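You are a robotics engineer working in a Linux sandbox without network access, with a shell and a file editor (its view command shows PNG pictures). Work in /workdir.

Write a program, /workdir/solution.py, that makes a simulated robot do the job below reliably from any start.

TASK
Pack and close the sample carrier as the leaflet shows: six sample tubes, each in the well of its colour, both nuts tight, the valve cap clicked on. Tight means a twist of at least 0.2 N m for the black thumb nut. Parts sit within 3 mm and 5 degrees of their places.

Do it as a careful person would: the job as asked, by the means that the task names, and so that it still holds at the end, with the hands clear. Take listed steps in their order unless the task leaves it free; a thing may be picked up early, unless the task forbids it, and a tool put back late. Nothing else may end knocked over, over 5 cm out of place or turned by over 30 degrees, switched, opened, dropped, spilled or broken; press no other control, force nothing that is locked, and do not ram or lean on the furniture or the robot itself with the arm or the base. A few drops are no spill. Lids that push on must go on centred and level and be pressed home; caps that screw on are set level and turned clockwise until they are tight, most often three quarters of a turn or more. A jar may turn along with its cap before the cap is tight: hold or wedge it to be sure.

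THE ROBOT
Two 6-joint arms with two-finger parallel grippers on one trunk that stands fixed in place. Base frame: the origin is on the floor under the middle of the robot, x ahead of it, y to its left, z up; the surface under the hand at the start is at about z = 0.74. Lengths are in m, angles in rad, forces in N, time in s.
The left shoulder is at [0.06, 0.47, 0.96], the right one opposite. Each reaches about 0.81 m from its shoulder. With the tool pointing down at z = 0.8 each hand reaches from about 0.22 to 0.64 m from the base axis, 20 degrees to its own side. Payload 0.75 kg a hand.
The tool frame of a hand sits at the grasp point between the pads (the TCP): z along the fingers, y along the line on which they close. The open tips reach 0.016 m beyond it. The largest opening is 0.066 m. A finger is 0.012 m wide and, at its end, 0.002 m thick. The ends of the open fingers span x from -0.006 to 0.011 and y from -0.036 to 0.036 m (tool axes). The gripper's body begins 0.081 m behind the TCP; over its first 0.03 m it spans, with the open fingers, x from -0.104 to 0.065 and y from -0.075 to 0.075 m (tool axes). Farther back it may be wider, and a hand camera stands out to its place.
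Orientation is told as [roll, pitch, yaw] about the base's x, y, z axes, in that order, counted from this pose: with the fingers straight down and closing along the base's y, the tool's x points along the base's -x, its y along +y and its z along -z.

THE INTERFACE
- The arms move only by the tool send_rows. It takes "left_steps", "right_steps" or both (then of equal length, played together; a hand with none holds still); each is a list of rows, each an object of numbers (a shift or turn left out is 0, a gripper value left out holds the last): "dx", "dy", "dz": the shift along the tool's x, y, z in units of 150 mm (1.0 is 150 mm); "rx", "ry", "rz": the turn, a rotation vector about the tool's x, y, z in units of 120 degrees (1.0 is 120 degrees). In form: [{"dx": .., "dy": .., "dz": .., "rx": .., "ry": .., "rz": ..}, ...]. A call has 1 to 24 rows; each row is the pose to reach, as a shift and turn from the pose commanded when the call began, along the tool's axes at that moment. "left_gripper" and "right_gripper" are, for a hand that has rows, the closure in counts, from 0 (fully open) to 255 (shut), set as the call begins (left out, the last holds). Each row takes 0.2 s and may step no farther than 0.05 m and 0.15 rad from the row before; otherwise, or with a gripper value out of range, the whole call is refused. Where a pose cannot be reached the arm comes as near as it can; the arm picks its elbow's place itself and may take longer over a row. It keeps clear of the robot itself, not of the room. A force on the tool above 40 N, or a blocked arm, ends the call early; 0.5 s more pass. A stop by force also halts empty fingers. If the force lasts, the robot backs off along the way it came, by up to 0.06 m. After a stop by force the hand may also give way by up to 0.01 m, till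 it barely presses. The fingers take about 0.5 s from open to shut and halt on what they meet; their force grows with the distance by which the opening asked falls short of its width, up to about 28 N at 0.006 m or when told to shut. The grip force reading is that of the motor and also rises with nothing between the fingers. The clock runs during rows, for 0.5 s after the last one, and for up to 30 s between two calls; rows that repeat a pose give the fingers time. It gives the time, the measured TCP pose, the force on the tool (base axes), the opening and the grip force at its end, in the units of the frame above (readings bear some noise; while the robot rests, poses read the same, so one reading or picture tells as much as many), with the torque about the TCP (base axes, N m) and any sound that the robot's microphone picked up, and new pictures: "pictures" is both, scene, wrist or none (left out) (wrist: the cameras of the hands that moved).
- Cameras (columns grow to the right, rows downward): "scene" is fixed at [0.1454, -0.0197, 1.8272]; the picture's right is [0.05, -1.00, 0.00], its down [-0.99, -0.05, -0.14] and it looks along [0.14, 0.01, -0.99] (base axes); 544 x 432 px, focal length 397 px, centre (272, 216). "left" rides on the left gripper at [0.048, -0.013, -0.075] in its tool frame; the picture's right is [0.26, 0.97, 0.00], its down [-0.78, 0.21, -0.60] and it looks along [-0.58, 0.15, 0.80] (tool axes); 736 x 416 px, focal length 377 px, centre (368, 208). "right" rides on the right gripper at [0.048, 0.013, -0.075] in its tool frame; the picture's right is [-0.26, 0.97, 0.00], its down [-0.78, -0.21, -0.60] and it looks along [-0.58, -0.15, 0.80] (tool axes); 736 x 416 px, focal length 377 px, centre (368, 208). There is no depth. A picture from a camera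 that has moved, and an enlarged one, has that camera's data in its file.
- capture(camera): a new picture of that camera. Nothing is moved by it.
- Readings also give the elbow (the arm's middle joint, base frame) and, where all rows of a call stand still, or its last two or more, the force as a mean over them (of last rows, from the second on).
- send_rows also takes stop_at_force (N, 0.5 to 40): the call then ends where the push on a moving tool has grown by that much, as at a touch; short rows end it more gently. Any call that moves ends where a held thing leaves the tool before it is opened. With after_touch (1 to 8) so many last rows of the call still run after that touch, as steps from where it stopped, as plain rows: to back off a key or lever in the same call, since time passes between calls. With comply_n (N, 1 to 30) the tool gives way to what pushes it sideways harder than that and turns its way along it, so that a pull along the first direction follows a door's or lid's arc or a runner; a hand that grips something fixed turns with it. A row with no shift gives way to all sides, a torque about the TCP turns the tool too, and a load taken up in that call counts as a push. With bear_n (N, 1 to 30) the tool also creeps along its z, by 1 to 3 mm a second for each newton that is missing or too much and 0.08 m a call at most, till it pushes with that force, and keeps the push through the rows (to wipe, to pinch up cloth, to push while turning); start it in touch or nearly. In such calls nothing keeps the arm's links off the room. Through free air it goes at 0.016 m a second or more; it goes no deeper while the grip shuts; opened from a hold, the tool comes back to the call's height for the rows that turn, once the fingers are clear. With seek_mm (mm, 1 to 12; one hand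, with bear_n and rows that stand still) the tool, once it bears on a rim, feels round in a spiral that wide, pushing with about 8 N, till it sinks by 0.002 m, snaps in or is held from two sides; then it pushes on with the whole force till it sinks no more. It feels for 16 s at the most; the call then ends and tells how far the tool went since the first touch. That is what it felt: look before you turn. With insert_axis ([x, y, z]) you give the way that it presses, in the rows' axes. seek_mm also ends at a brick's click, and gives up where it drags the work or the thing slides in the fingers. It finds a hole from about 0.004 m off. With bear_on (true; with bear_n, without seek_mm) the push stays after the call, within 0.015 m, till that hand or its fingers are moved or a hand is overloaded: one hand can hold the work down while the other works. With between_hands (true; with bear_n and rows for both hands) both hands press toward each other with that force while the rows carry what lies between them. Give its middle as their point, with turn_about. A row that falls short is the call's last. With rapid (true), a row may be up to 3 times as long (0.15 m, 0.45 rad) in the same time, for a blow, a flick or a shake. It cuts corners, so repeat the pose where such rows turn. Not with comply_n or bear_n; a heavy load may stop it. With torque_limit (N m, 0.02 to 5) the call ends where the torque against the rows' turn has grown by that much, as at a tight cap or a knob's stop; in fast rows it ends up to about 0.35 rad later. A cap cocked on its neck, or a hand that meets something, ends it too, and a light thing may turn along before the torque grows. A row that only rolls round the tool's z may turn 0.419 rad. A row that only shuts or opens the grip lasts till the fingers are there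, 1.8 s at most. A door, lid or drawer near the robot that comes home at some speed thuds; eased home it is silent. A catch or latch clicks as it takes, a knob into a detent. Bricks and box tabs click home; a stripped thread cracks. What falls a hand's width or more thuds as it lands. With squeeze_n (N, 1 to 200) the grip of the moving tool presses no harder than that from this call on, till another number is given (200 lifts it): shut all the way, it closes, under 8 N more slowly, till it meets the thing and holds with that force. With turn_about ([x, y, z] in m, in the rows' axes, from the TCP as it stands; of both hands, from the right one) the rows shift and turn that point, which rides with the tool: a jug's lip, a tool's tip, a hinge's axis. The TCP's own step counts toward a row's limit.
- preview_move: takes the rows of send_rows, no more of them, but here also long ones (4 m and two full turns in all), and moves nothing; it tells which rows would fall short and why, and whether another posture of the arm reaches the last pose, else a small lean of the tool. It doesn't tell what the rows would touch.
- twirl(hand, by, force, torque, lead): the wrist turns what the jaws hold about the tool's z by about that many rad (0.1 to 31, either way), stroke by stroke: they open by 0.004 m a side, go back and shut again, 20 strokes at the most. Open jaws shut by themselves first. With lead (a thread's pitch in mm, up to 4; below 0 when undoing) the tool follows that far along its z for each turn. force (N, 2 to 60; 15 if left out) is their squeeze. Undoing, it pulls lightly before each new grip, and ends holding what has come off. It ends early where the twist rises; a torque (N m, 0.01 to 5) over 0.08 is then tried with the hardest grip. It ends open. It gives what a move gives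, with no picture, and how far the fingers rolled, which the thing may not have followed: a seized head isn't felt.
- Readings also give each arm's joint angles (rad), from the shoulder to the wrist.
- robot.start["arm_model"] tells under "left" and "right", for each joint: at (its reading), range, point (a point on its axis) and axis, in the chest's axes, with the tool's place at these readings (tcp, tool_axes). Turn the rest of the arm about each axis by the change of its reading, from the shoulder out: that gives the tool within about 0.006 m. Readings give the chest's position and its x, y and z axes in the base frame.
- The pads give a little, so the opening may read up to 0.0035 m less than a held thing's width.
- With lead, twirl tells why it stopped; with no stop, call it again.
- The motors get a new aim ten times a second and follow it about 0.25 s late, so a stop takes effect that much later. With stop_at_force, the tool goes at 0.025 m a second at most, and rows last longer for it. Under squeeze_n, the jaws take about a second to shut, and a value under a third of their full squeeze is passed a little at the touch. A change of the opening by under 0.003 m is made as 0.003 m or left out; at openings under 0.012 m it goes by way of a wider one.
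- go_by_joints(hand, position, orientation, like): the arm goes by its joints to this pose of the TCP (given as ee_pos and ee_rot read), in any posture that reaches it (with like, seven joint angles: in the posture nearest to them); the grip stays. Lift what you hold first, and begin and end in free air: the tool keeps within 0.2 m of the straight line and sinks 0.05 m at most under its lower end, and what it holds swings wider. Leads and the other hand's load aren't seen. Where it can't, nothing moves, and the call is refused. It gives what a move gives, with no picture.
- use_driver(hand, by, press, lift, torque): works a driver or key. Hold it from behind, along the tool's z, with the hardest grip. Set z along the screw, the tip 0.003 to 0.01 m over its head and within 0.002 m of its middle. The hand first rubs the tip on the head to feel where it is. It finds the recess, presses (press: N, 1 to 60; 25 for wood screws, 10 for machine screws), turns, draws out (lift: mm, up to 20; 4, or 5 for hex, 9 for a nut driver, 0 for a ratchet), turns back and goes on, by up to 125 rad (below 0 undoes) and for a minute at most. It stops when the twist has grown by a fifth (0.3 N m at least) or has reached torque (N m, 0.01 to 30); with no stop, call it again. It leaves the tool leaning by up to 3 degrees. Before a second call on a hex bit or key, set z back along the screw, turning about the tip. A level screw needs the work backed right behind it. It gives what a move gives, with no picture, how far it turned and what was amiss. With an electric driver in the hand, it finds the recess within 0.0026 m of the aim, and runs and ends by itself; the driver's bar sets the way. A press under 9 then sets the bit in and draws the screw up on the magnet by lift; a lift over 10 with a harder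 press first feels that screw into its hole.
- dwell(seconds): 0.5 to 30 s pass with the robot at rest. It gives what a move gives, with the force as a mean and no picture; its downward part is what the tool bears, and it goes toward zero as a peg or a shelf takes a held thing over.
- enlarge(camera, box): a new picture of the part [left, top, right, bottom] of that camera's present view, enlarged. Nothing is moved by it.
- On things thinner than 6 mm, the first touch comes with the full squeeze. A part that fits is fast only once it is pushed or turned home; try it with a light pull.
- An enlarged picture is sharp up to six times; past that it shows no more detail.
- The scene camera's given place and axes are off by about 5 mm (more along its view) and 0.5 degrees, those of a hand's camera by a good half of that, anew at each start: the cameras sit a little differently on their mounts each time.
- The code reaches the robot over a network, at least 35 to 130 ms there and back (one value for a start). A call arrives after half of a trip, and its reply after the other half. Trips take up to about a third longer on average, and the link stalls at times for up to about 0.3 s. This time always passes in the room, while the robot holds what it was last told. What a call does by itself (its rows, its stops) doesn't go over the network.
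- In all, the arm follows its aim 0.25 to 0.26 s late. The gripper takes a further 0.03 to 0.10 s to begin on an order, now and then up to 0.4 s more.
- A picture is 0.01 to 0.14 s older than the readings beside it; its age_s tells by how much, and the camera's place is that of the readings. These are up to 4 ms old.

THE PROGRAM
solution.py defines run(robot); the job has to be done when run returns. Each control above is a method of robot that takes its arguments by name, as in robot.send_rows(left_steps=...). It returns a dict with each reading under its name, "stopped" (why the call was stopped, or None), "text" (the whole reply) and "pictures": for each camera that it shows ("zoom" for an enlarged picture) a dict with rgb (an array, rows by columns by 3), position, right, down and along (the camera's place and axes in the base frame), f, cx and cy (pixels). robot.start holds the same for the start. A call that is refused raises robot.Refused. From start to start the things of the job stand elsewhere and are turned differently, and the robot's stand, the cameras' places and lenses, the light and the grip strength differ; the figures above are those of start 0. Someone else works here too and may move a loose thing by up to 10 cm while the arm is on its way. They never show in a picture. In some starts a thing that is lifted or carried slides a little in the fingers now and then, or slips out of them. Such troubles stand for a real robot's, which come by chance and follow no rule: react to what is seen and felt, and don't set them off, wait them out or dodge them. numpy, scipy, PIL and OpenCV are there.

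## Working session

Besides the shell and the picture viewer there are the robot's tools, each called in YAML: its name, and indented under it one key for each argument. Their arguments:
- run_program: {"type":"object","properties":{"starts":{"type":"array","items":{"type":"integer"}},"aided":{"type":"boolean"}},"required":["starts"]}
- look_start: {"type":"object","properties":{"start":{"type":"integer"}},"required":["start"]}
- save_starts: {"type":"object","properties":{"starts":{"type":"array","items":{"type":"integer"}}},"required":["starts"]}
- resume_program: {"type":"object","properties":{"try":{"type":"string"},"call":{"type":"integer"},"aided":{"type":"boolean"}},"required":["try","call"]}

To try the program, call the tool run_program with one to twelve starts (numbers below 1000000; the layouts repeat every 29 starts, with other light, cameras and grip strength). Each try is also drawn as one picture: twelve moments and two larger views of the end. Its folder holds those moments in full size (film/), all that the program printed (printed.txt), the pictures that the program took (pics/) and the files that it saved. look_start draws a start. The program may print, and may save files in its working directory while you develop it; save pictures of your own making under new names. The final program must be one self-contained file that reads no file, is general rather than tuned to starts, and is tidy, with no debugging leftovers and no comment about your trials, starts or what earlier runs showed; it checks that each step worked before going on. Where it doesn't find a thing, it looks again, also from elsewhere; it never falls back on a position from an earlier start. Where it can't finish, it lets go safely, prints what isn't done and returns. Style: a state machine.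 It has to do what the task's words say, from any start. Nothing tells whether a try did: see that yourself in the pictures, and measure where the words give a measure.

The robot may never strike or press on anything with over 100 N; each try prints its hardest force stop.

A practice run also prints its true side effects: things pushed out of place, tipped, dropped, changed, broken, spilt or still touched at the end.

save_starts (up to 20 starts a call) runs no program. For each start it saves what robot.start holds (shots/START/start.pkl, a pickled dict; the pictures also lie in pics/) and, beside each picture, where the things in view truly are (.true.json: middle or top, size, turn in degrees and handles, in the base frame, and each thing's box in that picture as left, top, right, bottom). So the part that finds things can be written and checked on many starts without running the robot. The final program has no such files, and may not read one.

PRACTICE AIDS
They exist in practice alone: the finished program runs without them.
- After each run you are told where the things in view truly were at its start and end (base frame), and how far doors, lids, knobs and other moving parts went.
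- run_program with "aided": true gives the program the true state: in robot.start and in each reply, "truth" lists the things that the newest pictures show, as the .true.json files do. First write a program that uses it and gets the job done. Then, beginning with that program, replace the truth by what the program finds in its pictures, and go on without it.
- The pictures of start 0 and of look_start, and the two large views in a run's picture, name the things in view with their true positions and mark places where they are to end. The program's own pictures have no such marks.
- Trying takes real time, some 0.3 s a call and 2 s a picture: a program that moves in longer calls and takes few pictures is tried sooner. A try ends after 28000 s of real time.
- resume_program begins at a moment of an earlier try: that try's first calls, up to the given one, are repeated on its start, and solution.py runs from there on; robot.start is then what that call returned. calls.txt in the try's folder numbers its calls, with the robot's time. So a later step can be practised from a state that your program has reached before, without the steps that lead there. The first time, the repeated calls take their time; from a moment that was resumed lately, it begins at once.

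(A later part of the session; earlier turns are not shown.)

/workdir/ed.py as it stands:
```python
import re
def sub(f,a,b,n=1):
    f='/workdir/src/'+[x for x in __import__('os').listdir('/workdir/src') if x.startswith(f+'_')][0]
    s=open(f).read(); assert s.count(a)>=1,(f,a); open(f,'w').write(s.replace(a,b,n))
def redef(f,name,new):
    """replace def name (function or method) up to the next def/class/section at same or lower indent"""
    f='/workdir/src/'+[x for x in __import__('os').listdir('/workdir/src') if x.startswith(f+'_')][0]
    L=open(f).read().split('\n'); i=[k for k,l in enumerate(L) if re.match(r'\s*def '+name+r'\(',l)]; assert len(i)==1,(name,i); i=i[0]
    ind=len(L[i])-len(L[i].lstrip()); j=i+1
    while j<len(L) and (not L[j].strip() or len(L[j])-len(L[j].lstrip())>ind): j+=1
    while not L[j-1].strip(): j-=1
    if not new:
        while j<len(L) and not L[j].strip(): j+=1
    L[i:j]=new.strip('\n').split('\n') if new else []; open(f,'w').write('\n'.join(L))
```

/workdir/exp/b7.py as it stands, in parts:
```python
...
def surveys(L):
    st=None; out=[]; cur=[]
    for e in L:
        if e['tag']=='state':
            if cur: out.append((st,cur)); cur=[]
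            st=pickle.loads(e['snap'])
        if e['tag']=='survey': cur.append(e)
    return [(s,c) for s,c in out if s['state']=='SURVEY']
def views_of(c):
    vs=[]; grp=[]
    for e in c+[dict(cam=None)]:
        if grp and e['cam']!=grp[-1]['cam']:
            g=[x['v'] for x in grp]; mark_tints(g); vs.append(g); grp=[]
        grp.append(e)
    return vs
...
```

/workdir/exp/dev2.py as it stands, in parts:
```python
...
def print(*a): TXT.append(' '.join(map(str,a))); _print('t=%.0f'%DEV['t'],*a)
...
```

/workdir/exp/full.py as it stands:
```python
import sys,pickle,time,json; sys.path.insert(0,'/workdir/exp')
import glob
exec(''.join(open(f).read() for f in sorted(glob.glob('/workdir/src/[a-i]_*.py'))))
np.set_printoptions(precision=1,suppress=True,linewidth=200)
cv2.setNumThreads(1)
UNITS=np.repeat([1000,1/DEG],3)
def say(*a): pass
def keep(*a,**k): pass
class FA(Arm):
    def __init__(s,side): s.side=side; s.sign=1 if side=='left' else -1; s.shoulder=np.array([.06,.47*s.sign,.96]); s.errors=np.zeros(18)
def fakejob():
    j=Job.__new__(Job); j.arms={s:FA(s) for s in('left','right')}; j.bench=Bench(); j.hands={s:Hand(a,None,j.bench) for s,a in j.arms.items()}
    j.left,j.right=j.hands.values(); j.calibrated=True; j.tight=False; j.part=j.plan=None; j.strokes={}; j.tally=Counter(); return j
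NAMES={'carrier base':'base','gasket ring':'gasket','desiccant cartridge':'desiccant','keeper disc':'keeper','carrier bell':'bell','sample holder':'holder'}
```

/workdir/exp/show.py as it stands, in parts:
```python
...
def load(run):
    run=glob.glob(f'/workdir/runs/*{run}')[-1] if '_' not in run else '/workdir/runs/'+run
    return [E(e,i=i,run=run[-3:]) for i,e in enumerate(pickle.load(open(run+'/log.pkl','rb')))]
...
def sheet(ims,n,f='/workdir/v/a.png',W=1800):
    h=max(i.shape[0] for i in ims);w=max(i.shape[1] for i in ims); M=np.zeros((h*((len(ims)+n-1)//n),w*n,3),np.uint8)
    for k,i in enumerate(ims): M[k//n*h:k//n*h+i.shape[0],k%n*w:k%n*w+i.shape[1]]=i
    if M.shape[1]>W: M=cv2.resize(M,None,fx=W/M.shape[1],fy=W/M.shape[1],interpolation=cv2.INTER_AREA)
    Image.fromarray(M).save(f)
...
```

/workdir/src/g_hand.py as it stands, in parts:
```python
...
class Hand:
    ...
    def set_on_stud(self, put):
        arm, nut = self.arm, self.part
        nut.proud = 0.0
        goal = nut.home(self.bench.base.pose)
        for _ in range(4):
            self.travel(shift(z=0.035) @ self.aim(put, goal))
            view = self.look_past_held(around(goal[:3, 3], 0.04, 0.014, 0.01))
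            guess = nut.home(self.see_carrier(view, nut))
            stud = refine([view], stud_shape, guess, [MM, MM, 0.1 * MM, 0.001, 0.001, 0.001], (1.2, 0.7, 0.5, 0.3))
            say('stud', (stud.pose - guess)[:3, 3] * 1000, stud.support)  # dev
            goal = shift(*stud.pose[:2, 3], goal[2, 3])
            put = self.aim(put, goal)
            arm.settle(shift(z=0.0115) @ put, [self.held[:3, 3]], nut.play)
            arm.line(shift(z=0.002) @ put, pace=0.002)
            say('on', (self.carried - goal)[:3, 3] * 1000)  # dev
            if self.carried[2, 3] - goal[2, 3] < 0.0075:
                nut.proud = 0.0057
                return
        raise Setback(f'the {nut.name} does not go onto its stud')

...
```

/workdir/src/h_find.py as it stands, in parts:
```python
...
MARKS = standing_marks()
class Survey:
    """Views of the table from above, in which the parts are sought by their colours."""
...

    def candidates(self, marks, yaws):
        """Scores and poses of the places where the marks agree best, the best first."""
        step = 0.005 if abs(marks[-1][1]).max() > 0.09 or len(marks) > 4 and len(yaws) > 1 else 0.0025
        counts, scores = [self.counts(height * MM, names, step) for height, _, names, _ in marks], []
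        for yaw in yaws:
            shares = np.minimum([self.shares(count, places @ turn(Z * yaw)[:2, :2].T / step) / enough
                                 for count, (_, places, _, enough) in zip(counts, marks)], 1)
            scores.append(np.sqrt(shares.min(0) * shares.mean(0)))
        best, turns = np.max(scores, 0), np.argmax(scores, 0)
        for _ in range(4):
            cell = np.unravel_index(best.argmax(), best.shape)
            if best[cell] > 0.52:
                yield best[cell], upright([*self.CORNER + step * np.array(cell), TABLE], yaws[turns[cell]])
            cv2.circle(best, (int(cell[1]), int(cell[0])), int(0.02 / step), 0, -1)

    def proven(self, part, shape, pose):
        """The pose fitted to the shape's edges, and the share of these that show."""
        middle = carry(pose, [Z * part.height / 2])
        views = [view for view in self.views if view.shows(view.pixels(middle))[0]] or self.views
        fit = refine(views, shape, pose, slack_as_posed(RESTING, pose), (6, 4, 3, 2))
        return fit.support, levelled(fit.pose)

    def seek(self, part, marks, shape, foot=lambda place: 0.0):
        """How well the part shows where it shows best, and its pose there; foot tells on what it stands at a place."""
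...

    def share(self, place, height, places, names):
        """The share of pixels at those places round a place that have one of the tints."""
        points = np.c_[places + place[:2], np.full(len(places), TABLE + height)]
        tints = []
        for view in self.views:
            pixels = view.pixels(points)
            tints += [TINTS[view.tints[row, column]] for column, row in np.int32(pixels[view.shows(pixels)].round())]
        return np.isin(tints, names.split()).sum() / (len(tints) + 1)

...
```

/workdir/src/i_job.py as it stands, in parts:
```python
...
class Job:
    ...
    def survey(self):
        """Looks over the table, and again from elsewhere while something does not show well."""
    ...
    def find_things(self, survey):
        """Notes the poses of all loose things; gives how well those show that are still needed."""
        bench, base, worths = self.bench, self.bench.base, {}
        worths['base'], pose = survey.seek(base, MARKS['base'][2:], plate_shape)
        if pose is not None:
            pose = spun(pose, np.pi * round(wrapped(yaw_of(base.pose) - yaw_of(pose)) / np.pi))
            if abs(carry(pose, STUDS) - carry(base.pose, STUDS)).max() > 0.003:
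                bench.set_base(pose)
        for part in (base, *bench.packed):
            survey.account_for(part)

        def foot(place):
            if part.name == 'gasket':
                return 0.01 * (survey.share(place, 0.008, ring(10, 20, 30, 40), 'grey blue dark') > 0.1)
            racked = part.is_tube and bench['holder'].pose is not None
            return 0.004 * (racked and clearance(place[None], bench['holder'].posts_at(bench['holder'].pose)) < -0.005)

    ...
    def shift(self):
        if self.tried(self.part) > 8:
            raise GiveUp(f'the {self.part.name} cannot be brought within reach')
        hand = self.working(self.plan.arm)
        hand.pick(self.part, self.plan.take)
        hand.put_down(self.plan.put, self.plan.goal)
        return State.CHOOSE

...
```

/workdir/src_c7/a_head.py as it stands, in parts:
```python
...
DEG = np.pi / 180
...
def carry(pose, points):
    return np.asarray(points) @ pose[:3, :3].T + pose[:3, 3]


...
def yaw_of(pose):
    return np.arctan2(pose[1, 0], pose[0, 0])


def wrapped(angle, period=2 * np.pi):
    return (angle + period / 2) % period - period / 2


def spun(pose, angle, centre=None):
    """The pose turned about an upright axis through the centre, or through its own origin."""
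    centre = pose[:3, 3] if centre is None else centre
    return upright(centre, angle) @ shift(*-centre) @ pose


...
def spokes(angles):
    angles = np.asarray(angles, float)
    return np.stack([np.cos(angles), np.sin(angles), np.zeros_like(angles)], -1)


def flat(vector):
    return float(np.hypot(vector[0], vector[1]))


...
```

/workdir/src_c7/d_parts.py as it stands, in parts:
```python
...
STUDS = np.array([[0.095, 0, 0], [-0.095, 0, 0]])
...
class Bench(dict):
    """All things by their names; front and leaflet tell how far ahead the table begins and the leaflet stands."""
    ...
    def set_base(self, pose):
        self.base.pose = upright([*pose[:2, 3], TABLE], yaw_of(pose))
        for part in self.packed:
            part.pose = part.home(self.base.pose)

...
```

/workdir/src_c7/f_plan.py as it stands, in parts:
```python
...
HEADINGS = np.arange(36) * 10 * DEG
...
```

View /workdir/v/a.png

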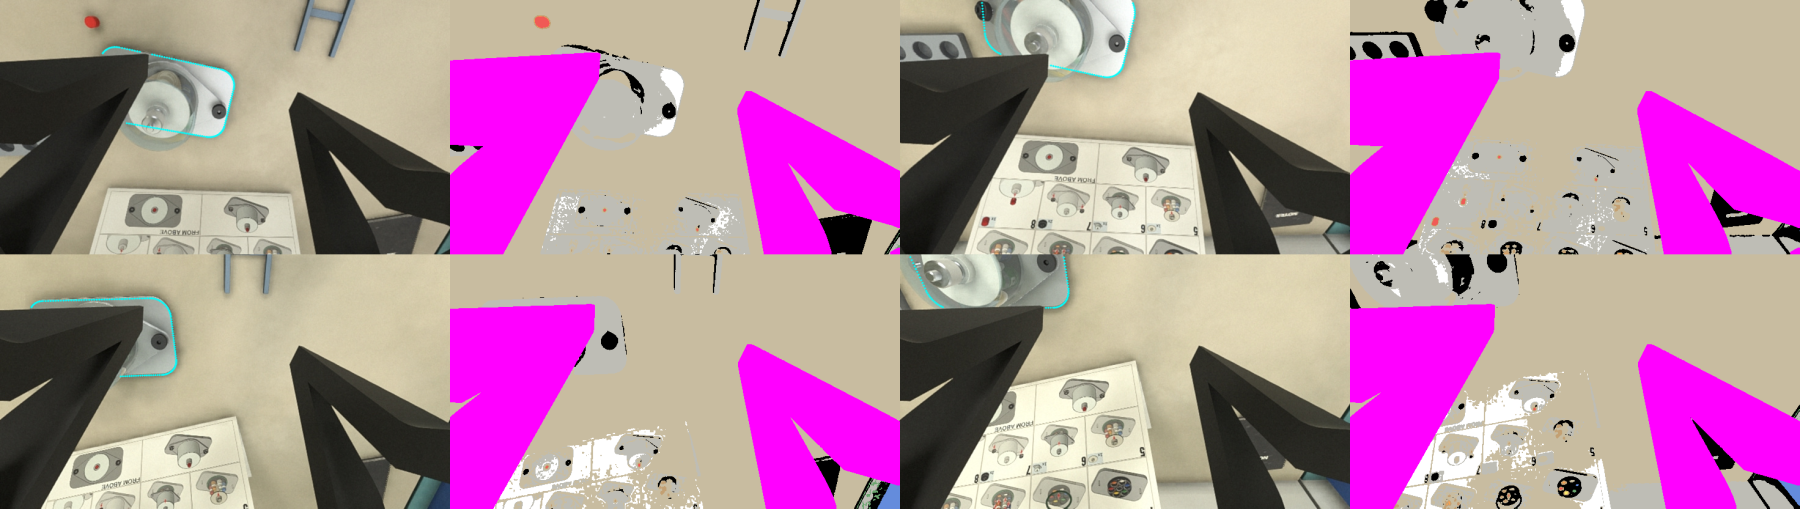

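```bash
cd /workdir; cat > /tmp/e4.py <<'E'
import sys; sys.path.insert(0,'/workdir')
from ed import *
sub('h','''    def candidates(self, marks, yaws):
        """Scores and poses of the places where the marks agree best, the best first."""''','''    def candidates(self, marks, yaws, near=None):
        """Scores and poses of the places where the marks agree best, the best first; near narrows the search."""''')
sub('h','''        for _ in range(4):
            cell =''','''        if near is not None:
            best *= np.linalg.norm(self.CORNER + step * np.dstack(np.indices(best.shape)) - near[:2], axis=2) < 0.14
        for _ in range(4):
            cell =''')
sub('h','''    def share(self, place''','''    def follow(self, base):
        """How well the base's outline shows where it was or not far from there, and its pose."""
        best = self.proven(base, plate_shape, base.pose)
        if best[0] < 0.6:
            for _, place in self.candidates(MARKS['base'][2:], HEADINGS / 2, base.place):
                for yaw in (0, -7, 7, -14, 14):
                    if best[0] < 0.6:
                        rough = self.proven(base, plate_shape, spun(place, yaw * DEG))[1]
                        best = max(best, self.proven(base, plate_shape, rough), key=by_score)
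        return best[0], spun(best[1], np.pi * round(wrapped(yaw_of(base.pose) - yaw_of(best[1])) / np.pi))

    def share(self, place''')
sub('i','''        worths['base'], pose = survey.seek(base, MARKS['base'][2:], plate_shape)
        if pose is not None:
            pose = spun(pose, np.pi * round(wrapped(yaw_of(base.pose) - yaw_of(pose)) / np.pi))
            if abs(carry(pose, STUDS) - carry(base.pose, STUDS)).max() > 0.003:
                bench.set_base(pose)
''','''        worths['base'], pose = survey.follow(base)
        if worths['base'] > 0.45 and abs(carry(pose, STUDS) - carry(base.pose, STUDS)).max() > 0.002:
            bench.set_base(pose)
''')
E
python3 /tmp/e4.py; cd exp; cat > b8.py <<'E'
from b7 import *
rng=np.random.default_rng(1)
for d in sorted(glob.glob('/workdir/runs/03[24]_*'))[int(sys.argv[1])::2]:
    L=load(os.path.basename(d)); S=surveys(L)
    for k,(st,c) in enumerate(S):
        if k==0 and len(S)>1 or k>3: continue
        vs=sum(views_of(c)[:2],[]); su=Survey(vs); base=Bench().base; base.pose=old=st['parts']['base']['pose']; t=time.time()
        s,p=su.follow(base); a=rng.uniform(0,7); base.pose=shift(*.09*spokes(a))@old; t1=time.time(); s2,p2=su.follow(base)
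        print(d[-3:],k,'bell' if st['parts']['bell']['packed'] else '    ','%.2f moved %.1f %.1f (%.1fs) | displaced: %.2f off %.1f %.1f (%.1fs)'%(s,flat(p[:3,3]-old[:3,3])*1000,wrapped(yaw_of(p)-yaw_of(old))/DEG,t1-t,s2,flat(p2[:3,3]-p[:3,3])*1000,wrapped(yaw_of(p2)-yaw_of(p))/DEG,time.time()-t1),flush=True)
        for e in c: e.pop('v',0)
E
(python3 b8.py 0 > /tmp/o0 & python3 b8.py 1 > /tmp/o1; wait); sort /tmp/o0 /tmp/o1
```

```text
203 0      0.95 moved 0.3 0.0 (0.0s) | displaced: 0.96 off 0.0 -0.0 (0.7s)
208 1 bell 0.77 moved 17.9 10.7 (0.8s) | displaced: 0.77 off 0.0 0.0 (0.8s)
208 2 bell 0.84 moved 7.3 3.1 (0.8s) | displaced: 0.84 off 0.0 0.0 (0.8s)
209 1      0.76 moved 1.0 -0.5 (0.0s) | displaced: 0.79 off 0.0 -0.0 (0.7s)
209 2      0.83 moved 0.4 -0.4 (0.0s) | displaced: 0.83 off 0.1 -0.0 (0.7s)
212 1 bell 0.88 moved 4.2 4.1 (0.0s) | displaced: 0.88 off 0.1 -0.0 (0.8s)
215 0      0.94 moved 0.6 0.1 (0.0s) | displaced: 0.94 off 0.0 -0.0 (0.8s)
217 0      0.95 moved 0.5 -0.0 (0.0s) | displaced: 0.95 off 0.0 -0.0 (0.8s)
218 1 bell 0.81 moved 28.1 -2.6 (0.8s) | displaced: 0.81 off 0.0 0.0 (0.7s)
218 2 bell 0.81 moved 11.4 3.8 (0.8s) | displaced: 0.81 off 0.0 0.0 (0.8s)
218 3 bell 0.80 moved 10.7 4.1 (0.8s) | displaced: 0.80 off 0.0 0.0 (0.8s)
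220 0      0.91 moved 0.8 -0.2 (0.0s) | displaced: 0.91 off 0.0 -0.0 (0.8s)
222 0      0.92 moved 0.3 0.2 (0.0s) | displaced: 0.91 off 0.0 -0.0 (0.7s)
223 1 bell 0.89 moved 7.2 -3.7 (0.7s) | displaced: 0.89 off 0.0 0.0 (0.7s)
229 1 bell 0.91 moved 5.1 4.7 (0.0s) | displaced: 0.92 off 0.1 0.0 (0.7s)
229 2 bell 0.91 moved 9.0 -4.6 (0.7s) | displaced: 0.91 off 0.0 0.0 (0.8s)
231 0      0.98 moved 0.1 -0.1 (0.0s) | displaced: 0.98 off 0.0 -0.0 (0.7s)
233 1 bell 0.75 moved 2.1 0.4 (0.0s) | displaced: 0.74 off 0.0 0.0 (0.7s)
233 2 bell 0.77 moved 2.4 -4.8 (0.0s) | displaced: 0.77 off 0.0 0.0 (0.7s)
234 0      0.90 moved 0.6 -0.1 (0.0s) | displaced: 0.91 off 0.0 0.0 (0.7s)
235 1      0.82 moved 0.3 -0.2 (0.0s) | displaced: 0.82 off 0.0 -0.0 (0.8s)
235 2 bell 0.78 moved 3.3 0.8 (0.0s) | displaced: 0.78 off 0.0 -0.0 (0.8s)
235 3 bell 0.78 moved 0.2 0.1 (0.0s) | displaced: 0.58 off 0.6 0.6 (2.1s)
236 0      0.97 moved 0.4 -0.1 (0.0s) | displaced: 0.97 off 0.2 -0.0 (0.8s)
238 1      0.88 moved 0.6 -0.1 (0.0s) | displaced: 0.88 off 0.0 -0.0 (0.7s)
238 2 bell 0.83 moved 2.7 -2.1 (0.0s) | displaced: 0.83 off 0.0 0.0 (0.7s)
239 1      0.91 moved 0.4 -0.1 (0.0s) | displaced: 0.91 off 0.0 -0.0 (0.7s)
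240 1      0.89 moved 0.4 -0.2 (0.0s) | displaced: 0.89 off 0.0 0.0 (0.8s)
242 0      1.00 moved 0.7 -0.1 (0.0s) | displaced: 1.00 off 0.1 -0.0 (0.7s)
243 1      0.86 moved 1.6 1.3 (0.0s) | displaced: 0.86 off 0.1 -0.0 (0.8s)
245 1 bell 0.68 moved 1.1 0.6 (0.0s) | displaced: 0.68 off 0.0 0.0 (0.8s)
247 1 bell 0.80 moved 26.1 -3.8 (0.7s) | displaced: 0.80 off 0.0 0.0 (0.7s)
248 0      0.97 moved 0.1 -0.0 (0.0s) | displaced: 0.97 off 0.0 -0.0 (0.8s)
```

```bash
cd /workdir; cat src/a_head.py; cd exp; python3 - <<'E'
from show import *
L=load('034_start235'); ims=[np.clip(L[i]['v'].rgb*2.2,0,255).astype(np.uint8) for i in (214,215,217,221)]
sheet(ims,2,W=1472)
E
```

```text
"""Packs and closes the sample carrier with two soft six-joint arms."""
from collections import Counter
from contextlib import suppress
from dataclasses import dataclass, field
from enum import Enum, auto

import cv2
import numpy as np
from scipy.optimize import linear_sum_assignment
from scipy.spatial.transform import Rotation

MM = 0.001
DEG = np.pi / 180
TABLE = 0.74
X, Y, Z = np.eye(3)


class Setback(Exception):
    """A step did not work, but may be tried again."""


class Stopped(Setback):
    """The robot ended a move early."""


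class GiveUp(Exception):
    """The job cannot be finished."""


# ---------------------------------------------------------------- rigid motions (4 x 4 matrices)

def shift(x=0.0, y=0.0, z=0.0):
    pose = np.eye(4)
    pose[:3, 3] = x, y, z
    return pose


def turn(vector):
    pose = np.eye(4)
    pose[:3, :3] = cv2.Rodrigues(np.asarray(vector, float))[0]
    return pose


def twist(six):
    return shift(*six[:3]) @ turn(six[3:])


def untwist(pose):
    return np.r_[pose[:3, 3], Rotation.from_matrix(pose[:3, :3]).as_rotvec()]


def inv(pose):
    back = np.eye(4)
    back[:3, :3] = pose[:3, :3].T
    back[:3, 3] = -pose[:3, 3] @ pose[:3, :3]
    return back


def carry(pose, points):
    return np.asarray(points) @ pose[:3, :3].T + pose[:3, 3]


def blend(first, second, share):
    return first @ twist(share * untwist(inv(first) @ second))


def upright(place, yaw=0.0):
    return shift(*place) @ turn(Z * yaw)


def yaw_of(pose):
    return np.arctan2(pose[1, 0], pose[0, 0])


def wrapped(angle, period=2 * np.pi):
    return (angle + period / 2) % period - period / 2


def spun(pose, angle, centre=None):
    """The pose turned about an upright axis through the centre, or through its own origin."""
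    centre = pose[:3, 3] if centre is None else centre
    return upright(centre, angle) @ shift(*-centre) @ pose


def tilt_of(pose):
    return np.arccos(np.clip(pose[2, 2], -1, 1))


def lies(pose):
    return pose[2, 2] < 0.5


def bearing(vector):
    return np.arctan2(vector[1], vector[0])


def levelled(pose):
    """The nearest pose in which a thing stands or lies on a level top."""
    if lies(pose):
        return upright(pose[:3, 3], bearing(pose[:3, 2])) @ turn(Y * np.pi / 2)
    return upright(pose[:3, 3], yaw_of(pose))


def pointing(heading, lean=0.0):
    """Tool with its fingers down, leaning toward the heading; the camera is then underneath."""
    return turn(Z * heading) @ turn(Y * (np.pi - lean))


def by_score(entry):
    return entry[0]


def unit(vectors):
    return vectors / (np.linalg.norm(vectors, axis=-1, keepdims=True) + 1e-12)


def spokes(angles):
    angles = np.asarray(angles, float)
    return np.stack([np.cos(angles), np.sin(angles), np.zeros_like(angles)], -1)


def flat(vector):
    return float(np.hypot(vector[0], vector[1]))


def around(place, radius, below=0.0, above=0.0):
    ring = np.asarray(place) + radius * spokes(np.arange(8) * np.pi / 4)
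    return np.r_[ring - Z * below, ring + Z * above]
```

View /workdir/v/a.png

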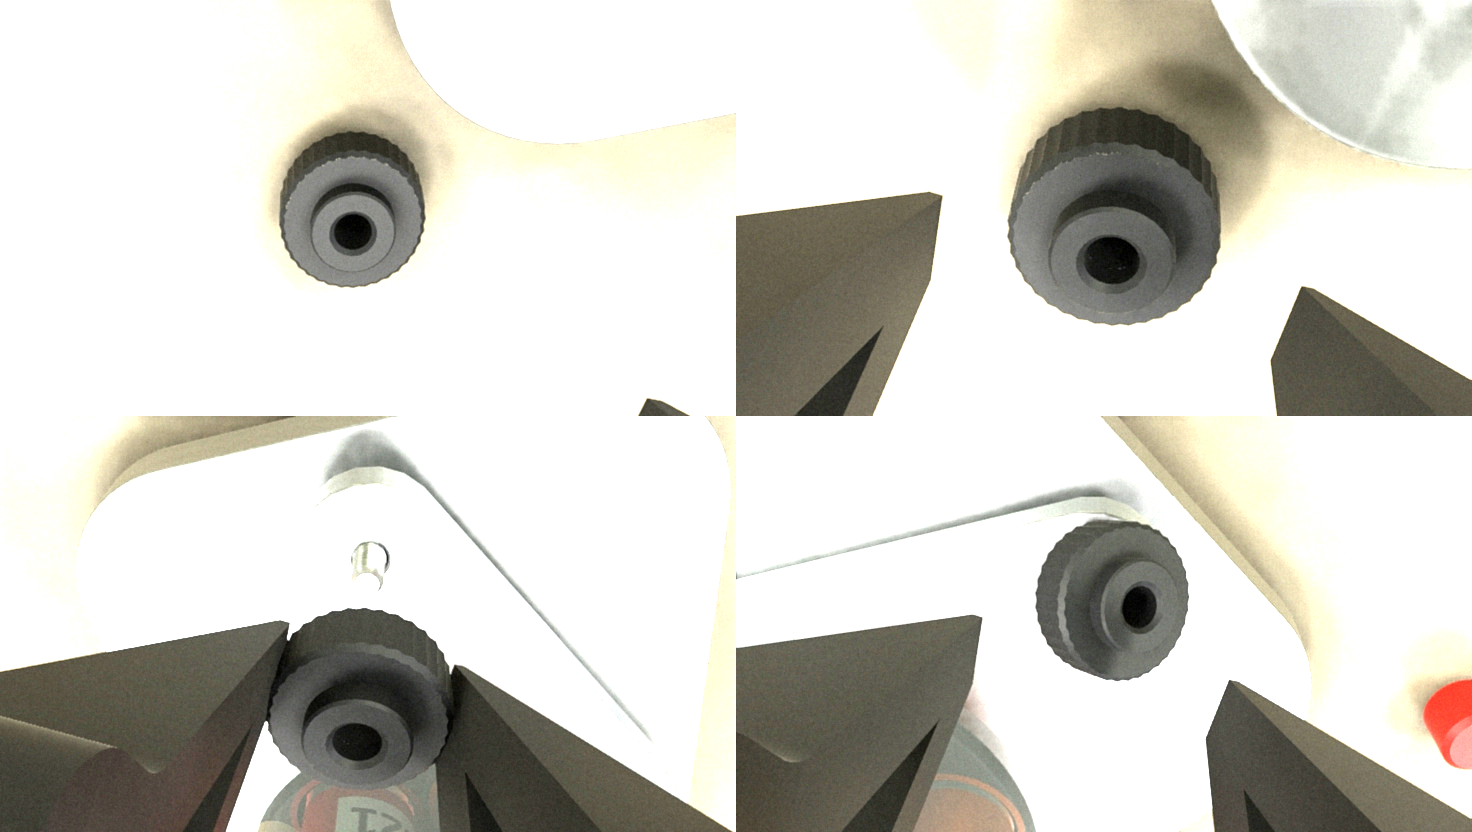

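```bash
cd /workdir; ls; wc -l src/*.py; cat mk.sh; cat src/i_job.py
```

```text
__pycache__
ed.py
exp
lay.py
mk.sh
mont.py
pics
reach.py
runs
sheet.py
shots
solution.py
src
src_c4
src_c6
src_c7
start0
tr.sh
truth.json
v
   129 src/a_head.py
   245 src/b_arm.py
   279 src/c_vision.py
   302 src/d_parts.py
   111 src/e_eyes.py
   252 src/f_plan.py
   403 src/g_hand.py
   209 src/h_find.py
   426 src/i_job.py
  2356 total
# sh mk.sh [resume-run]  : development build
cat src/[a-i]_*.py exp/dev2.py > solution.py
[ -n "$1" ] && sed -i "s/^RESUME=None/RESUME='$1'/" solution.py
python3 -m py_compile solution.py


# ---------------------------------------------------------------- the job

class State(Enum):
    FIND_BASE = auto()
    CALIBRATE = auto()
    SURVEY = auto()
    CHOOSE = auto()
    SHIFT = auto()
    PICK = auto()
    SEAT = auto()
    PRESS_GASKET = auto()
    SET_NUT = auto()
    RUN_DOWN = auto()
    TOW = auto()
    TIGHTEN = auto()
    CLICK_CAP = auto()
    CHECK = auto()
    RECOVER = auto()
    DONE = auto()


SURVEY_ROWS = ((0.0, 1.07), (-0.08, 1.03), (0.09, 1.03))
RING_COLOURS = np.array([(200, 30, 30), (230, 200, 30), (30, 140, 50), (30, 70, 200), (230, 230, 230), (240, 130, 20)])
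TIGHT = 0.21
MOST_SETBACKS, MOST_ALIKE = 12, 2


class Job:
    """The state machine: each state is the method of its name, which gives the next state."""

    def __init__(self, robot):
        link = Link(robot)
        self.arms = {side: Arm(link, side) for side in ('left', 'right')}
        self.eyes, self.bench = Eyes(link, self.arms), Bench()
        self.hands = {side: Hand(arm, self.eyes, self.bench) for side, arm in self.arms.items()}
        self.left, self.right = self.hands.values()
        self.calibrated = self.tight = False
        self.part = self.plan = None
        self.strokes = {}
        self.tally = Counter()

    def run(self, state=State.FIND_BASE):
        try:
            while state is not State.DONE:
                entered(self, state)  # dev
                try:
                    state = getattr(self, state.name.lower())()
                except Setback as setback:
                    print(f'Setback in {state.name}: {setback}')
                    self.tally.update(['setbacks', str(setback)])
                    if self.tally['setbacks'] > MOST_SETBACKS or self.tally[str(setback)] > MOST_ALIKE:
                        raise GiveUp('too many setbacks')
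                    state = State.RECOVER
        except GiveUp as reason:
            print('Giving up:', reason)
        self.finish()

    def finish(self):
        for hand in self.hands.values():
            try:
                self.empty(hand)
            except Setback as setback:
                print(f'The {hand.arm.side} hand could not withdraw: {setback}')
        undone = [f'the {part.name} is not packed' for part in self.bench.unpacked] + ['the nuts are not tight'] * (not self.tight)
        print('Not done: ' + ', '.join(undone) if undone else 'The carrier is packed and closed.')

    def tried(self, what):
        self.tally[what] += 1
        return self.tally[what]

    def working(self, arm):
        """The hand of that arm, with the other one out of its way."""
        for hand in self.hands.values():
            if hand.arm is not arm:
                hand.park()
        return self.hands[arm.side]

    def empty(self, hand):
        """Frees the hand, sets down what it holds (a wide part where it came from) and parks it."""
        hand.come_free()
        if hand.part:
            part, held = hand.part, hand.held
            goals = [part.pose]
            if part.radius < 0.04:
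                goals = [upright(spot, heading) for spot in free_spots(self.bench, part) for heading in HEADINGS]
            costs = [Site(self.bench, part, goal, part.width + RELEASE_BY).cost(hand.arm, goal @ inv(held), 0.05) for goal in goals]
            goal = goals[np.argmin(costs)] if min(costs, default=np.inf) < np.inf else part.pose
            hand.put_down(goal @ inv(held), goal)
        hand.park()

    # ------------------------------------------------------------ learning where things are

    def find_base(self):
        for hand in self.hands.values():
            hand.arm.jump(hand.rest)
        self.eyes.sights.clear()
        base, views = self.bench.base, []
        for aside, height in SURVEY_ROWS:
            views += self.left.survey(aside - 0.15, height)
            worth, pose = Survey(views).seek(base, MARKS['base'], base.shape)
            say('base', worth, pose is not None and (pose[:2, 3] * 1000, yaw_of(pose) / DEG))  # dev
            if worth > 0.5:
                self.bench.set_base(pose)
                return State.CALIBRATE
        raise GiveUp('the base was not found')

    def calibrate(self):
        base, likeness = self.bench.base.pose, np.zeros((6, 6))
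        rims = WELLS[:, None] + Z * 0.0334 + 0.016 * spokes(np.arange(24) * 15 * DEG)
        for arm, count in ((self.left.arm, 10), (self.right.arm, 6)):
            seen = 0
            for pose in viewpoints(arm, carry(base, Z * BLOCK_TOP), count):
                arm.swing(pose)
                view, wells = self.eyes.sight(arm, base, 0.045 if seen < 3 else 0.012)
                if wells is not None:
                    seen += 1
                    colours = np.median(sample(view.rgb, view.pixels(carry(wells, rims))), 1)
                    likeness += unit(RING_COLOURS) @ unit(colours).T
                    if seen in (1, 2, 3, 6):
                        base = self.eyes.calibrate(base)[0]
            arm.swing(self.hands[arm.side].rest)
            if seen < count - 2:
                raise Setback(f'the {arm.side} camera saw too little of the wells')
            base, misfits = self.eyes.calibrate(base)
        say('misfits', misfits.mean(), misfits.max(), base[:2, 3] * 1000, yaw_of(base) / DEG)  # dev
        if np.median(misfits) > 2.5:
            raise Setback('the sights of the wells disagree')
        for colour, well in zip(COLOURS, linear_sum_assignment(-likeness)[1]):
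            self.bench[f'{colour} tube'].station = WELLS[well]
        self.bench.set_base(base)
        self.bench.leaflet = base[0, 3] + 0.13
        self.calibrated = True
        return State.SURVEY

    def survey(self):
        """Looks over the table, and again from elsewhere while something does not show well."""
        views = []
        for aside, height in SURVEY_ROWS:
            for hand in self.hands.values():
                views += hand.survey(aside, height)
                hand.arm.swing(hand.rest)
            worths = self.find_things(Survey(views))
            say('survey', {name: round(float(worth), 2) for name, worth in worths.items() if worth < 0.75}, audit(self))  # dev
            if min(worths.values()) > 0.58:
                break
        if worths['base'] < 0.45:
            raise GiveUp('the base was not found again')
        return State.CHOOSE

    def find_things(self, survey):
        """Notes the poses of all loose things; gives how well those show that are still needed."""
        bench, base, worths = self.bench, self.bench.base, {}
        worths['base'], pose = survey.follow(base)
        if worths['base'] > 0.45 and abs(carry(pose, STUDS) - carry(base.pose, STUDS)).max() > 0.002:
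            bench.set_base(pose)
        for part in (base, *bench.packed):
            survey.account_for(part)

        def foot(place):
            if part.name == 'gasket':
                return 0.01 * (survey.share(place, 0.008, ring(10, 20, 30, 40), 'grey blue dark') > 0.1)
            racked = part.is_tube and bench['holder'].pose is not None
            return 0.004 * (racked and clearance(place[None], bench['holder'].posts_at(bench['holder'].pose)) < -0.005)

        for name, marks in MARKS.items():
            part = bench[name]
            if part is not base and not part.packed:
                worth, pose = survey.seek(part, marks, part.shape, foot)
                part.pose = pose if worth > 0.45 else None
                if part.seat:
                    worths[name] = worth
                if part.pose is not None:
                    survey.account_for(part)
        if bench.front is None:
            bench.front = survey.table_front(bench.posts()[:, 0].min())
        gasket = bench['gasket']
        if not gasket.packed and gasket.pose is not None and gasket.place[2] > TABLE + 0.005:
            bench['gasket rest'].pose = shift(*gasket.place[:2], TABLE)
        return worths

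    # ------------------------------------------------------------ deciding what comes next

    def choose(self):
        bench = self.bench
        first, second = bench.nuts
        if first.packed and first.proud > 0.002 and not second.packed:
            return State.RUN_DOWN
        if second.packed and not self.tight:
            return State.TIGHTEN
        if not bench.unpacked:
            return State.DONE
        part = bench.unpacked[0]
        if part is first:
            self.assign_nuts()
        elif part is second and not self.plan_strokes(second):
            return State.TOW
        due = [other for other in bench.unpacked if other is part or other.is_tube and part.is_tube]
        self.plan = self.plan_fetching(due) or self.plan_next(due)
        say('plan', self.plan and (self.plan.packs, self.plan.arm.side, round(tilt_of(self.plan.take @ DOWN) / DEG), round(self.plan.cost, 1)))  # dev
        if self.plan:
            self.part = self.plan.part
            return State.PICK if self.plan.packs else State.SHIFT
        for self.part in (lost for lost in due if lost.pose is None and lost.handled and self.tried((lost, 'lost')) < 3):
            return State.PRESS_GASKET if self.part.name == 'gasket' else State.CHECK
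        raise Setback(f'the {part.name} was not found' if part.pose is None else f'no hand can get at the {part.name}')

    def behind_base(self, part):
        return part.pose is not None and part.place[0] > self.bench.base.place[0] + 0.03

    def plan_next(self, due):
        """An easy plan for one of the parts that are due, those behind the base first; else the least hard one."""
        plans = []
        for part in sorted((part for part in due if part.pose is not None),
                           key=lambda part: (not self.behind_base(part), -part.place[1])):
            plans.append(self.plan_for(part))
            if plans[-1] and plans[-1].cost < 3.5:
                break
        return cheapest(plans)

    def plan_fetching(self, due):
        """A plan to bring forward a later part from behind the base before the packing shuts it in, or None."""
        bench, arms = self.bench, self.arms.values()
        for part in bench.unpacked:
            if part not in due and not part.is_tube and part.radius < 0.04 and self.behind_base(part) and not lies(part.pose):
                later = cost_in_its_turn(bench, arms, part)
                plan = later > 2 and plan_setting_aside(bench, arms, part)
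                if plan and plan.cost < max(3, min(later, 6)):
                    return plan
        return None

    def assign_nuts(self):
        """The nut and the stud nearer to the left arm come first."""
        bench, shoulder = self.bench, self.left.arm.shoulder
        poses = sorted((nut.pose for nut in bench.nuts), key=lambda pose: 9 if pose is None else flat(pose[:3, 3] - shoulder))
        studs = sorted(STUDS, key=lambda stud: flat(carry(bench.base.pose, stud) - shoulder))
        for nut, pose, stud in zip(bench.nuts, poses, studs):
            nut.pose, nut.station = pose, stud

    def plan_strokes(self, nut):
        home = nut.home(self.bench.base.pose)
        self.strokes[nut] = cheapest(plan_strokes(self.bench, arm, nut, home) for arm in self.arms.values())
        say('strokes', self.strokes[nut] and (self.strokes[nut].arm.side, np.array([self.strokes[nut].lean, self.strokes[nut].arc]) / DEG))  # dev
        return self.strokes[nut]

    def plan_for(self, part):
        """The plan to pack the part, or first to stand it up or hand it over by way of the table; None if there is none."""
        bench, arms = self.bench, list(self.arms.values())
        here, spots = part.pose, free_spots(bench, part)
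        if lies(here):
            return cheapest(plan_righting(bench, arm, part, spot) for arm in arms for spot in spots[:3])
        part.proud = 0.0
        goal, packers = part.release(bench.base.pose), arms if part in bench.nuts else arms[:1]
        best = cheapest(plan_move(bench, arm, part, goal) for arm in packers)
        if best:
            best.packs = True
        for spot in spots:
            if best and best.cost < (2.5 if best.packs else 5):
                break
            there = upright(spot, yaw_of(here))
            over = cheapest(plan_move(bench, arm, part, there) for arm in arms)
            part.pose = there
            onward = over and cheapest(plan_move(bench, arm, part, goal) for arm in packers)
            part.pose = here
            if onward:
                over.cost = max(over.cost, onward.cost) + 0.7
                best = cheapest([best, over])
        return best

    # ------------------------------------------------------------ moving parts

    def shift(self):
        if self.tried(self.part) > 8:
            raise GiveUp(f'the {self.part.name} cannot be brought within reach')
        hand = self.working(self.plan.arm)
        hand.pick(self.part, self.plan.take)
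        hand.put_down(self.plan.put, self.plan.goal)
        return State.CHOOSE

    @property
    def watchers(self):
        """The big parts hide their places from the hand that holds them."""
        return [self.right] if self.part.name in ('gasket', 'bell') else []

    def pick(self):
        hand = self.working(self.plan.arm)
        for watcher in self.watchers:
            hand.park()
            watcher.watch(self.bench.base.place + Z * 0.03)
        hand.pick(self.part, self.plan.take)
        return State.SET_NUT if self.part in self.bench.nuts else State.CLICK_CAP if self.part.name == 'valve cap' else State.SEAT

    def seat(self):
        self.left.seat(self.plan.put, self.watchers)
        self.left.let_go(self.part.home(self.bench.base.pose))
        return State.PRESS_GASKET if self.part.name == 'gasket' else State.CHECK

    def press_gasket(self):
        """Pushes the gasket down if it hangs on the block's edge; one that lies on top is taken up anew."""
        hand, base, gasket = self.working(self.left.arm), self.bench.base, self.part
        for presses_left in range(8, -1, -1):
            pose = hand.see_gasket()
            if pose is None:
                raise Setback('the gasket is not at its place')
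            gasket.pose, gasket.packed = base.pose @ pose, pose[2, 3] + GASKET_WALL * tilt_of(pose) < PLATE_TOP + 0.005
            if gasket.packed or flat(pose[:3, 3]) > 0.0035 and presses_left < 8 or not presses_left:
                break
            tool, gap = plan_gasket_press(self.bench, hand.arm, bearing(-gasket.pose[:3, 2]))
            if tool is None:
                break
            hand.press(tool, gap)
        if gasket.packed:
            gasket.pose = gasket.home(base.pose)
        elif self.tried(gasket) > 4:
            raise GiveUp('the gasket does not go onto its seat')
        return State.CHOOSE

    def check(self):
        """Looks whether the part sits at its place; one that is stuck above it is taken up anew."""
        part, hand, base = self.part, self.left, self.bench.base.pose
        pose = None
        if part.pose is not None:
            pose = (*self.watchers, hand)[0].see_packed(part)
        if not part.is_home(pose, base):
            middle = carry(part.home(base), Z * part.height / 2)
            self.working(hand.arm).face(middle, hand.arm.heading_to(middle), 10 * DEG, middle[2] + 0.13)
            pose = hand.see_packed(part)
        part.packed = part.is_home(pose, base)
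        part.pose = part.home(base) if part.packed else pose
        if pose is None:
            raise Setback(f'the {part.name} is not at its place')
        if not part.packed and self.tried(part) > 8:
            raise GiveUp(f'the {part.name} does not stay at its place')
        return State.CHOOSE

    # ------------------------------------------------------------ closing the carrier

    def set_nut(self):
        hand = self.hands[self.plan.arm.side]
        hand.set_on_stud(self.plan.put)
        hand.let_go(shift(*hand.carried[:2, 3], self.part.home(self.bench.base.pose)[2, 3]))
        self.part.packed = True
        return State.CHOOSE

    def screw(self, nut, torque, most):
        strokes = self.strokes.get(nut) or self.plan_strokes(nut)
        if not strokes:
            raise GiveUp(f'no hand can turn the {nut.name}')
        turned, reached = self.working(strokes.arm).screw(nut, strokes, torque, most)
        self.tally[nut, 'withstood'] += reached
        return turned, reached

    def run_down(self):
        """The first nut stays a turn short of tight, so that the bell is drawn down level."""
        nut = self.bench.nuts[0]
        if self.screw(nut, TIGHT, 2 * np.pi * (nut.proud - 0.0012) / PITCH)[1]:
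            nut.proud -= 0.001
        return State.CHOOSE

    def tow(self):
        """Drags the carrier nearer by its first nut, once the way is clear."""
        bench, arms = self.bench, self.arms.values()
        tow = plan_tow(bench, self.left.arm, arms, bench.nuts[0])
        if not tow or self.tried('tows') > 6:
            raise GiveUp('the second stud is out of reach')
        if tow.in_the_way:
            self.part = tow.in_the_way[0]
            self.plan = plan_setting_aside(bench, arms, self.part, tow.swept)
            if not self.plan:
                raise GiveUp(f'the {self.part.name} is in the way')
            return State.SHIFT
        self.strokes.clear()
        self.working(tow.arm).tow(bench.nuts[0], tow.path)
        self.left.park()
        return State.SURVEY

    def tighten(self):
        """Turns both nuts down and then harder by turns, until neither gives to the torque that is asked.

        Weak fingers creep round a tight nut, which then has to withstand that torque several times over.
        """
        nuts = self.bench.nuts[::-1]
        for bout in range(5):
            turns = [self.screw(nut, TIGHT, 2 * np.pi * (nut.proud / PITCH + 2)) for nut in nuts]
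            say('bout', turns)  # dev
            if bout and all(reached and turned < 20 * DEG for turned, reached in turns):
                break
            for nut in nuts:
                self.screw(nut, 1.3 * TIGHT, 90 * DEG)
        else:
            if min(self.tally[nut, 'withstood'] for nut in nuts) < 3:
                raise Setback('the nuts do not come tight')
        self.tight = True
        self.follow_nuts()
        return State.CHOOSE

    def follow_nuts(self):
        """The carrier shifts a little under the strokes; its nuts tell where it is now."""
        first, second = self.bench.nuts
        yaw = bearing(first.place - second.place) - bearing(first.station)
        self.bench.set_base(upright((first.place + second.place) / 2, yaw))

    def click_cap(self):
        hand, cap = self.left, self.part
        clicks = hand.arm.link.clicks
        hand.click_on(self.plan.put)
        hand.let_go(shift(*hand.carried[:2, 3], cap.home(self.bench.base.pose)[2, 3]))
        tool = pressing(self.bench, hand.arm, cap, [upright(cap.place + Z * cap.height, heading) for heading in HEADINGS], 0)
        for load in (1.5, 2.5, 3.0):
            if hand.arm.link.clicks == clicks and tool is not None:
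                hand.press(tool, 0, load)
        if hand.arm.link.clicks == clicks:
            raise GiveUp('the valve cap does not click')
        return State.CHECK

    def recover(self):
        if not self.calibrated:
            return State.FIND_BASE
        for hand in self.hands.values():
            self.empty(hand)
        return State.SURVEY


def run(robot):
    Job(robot).run()
```

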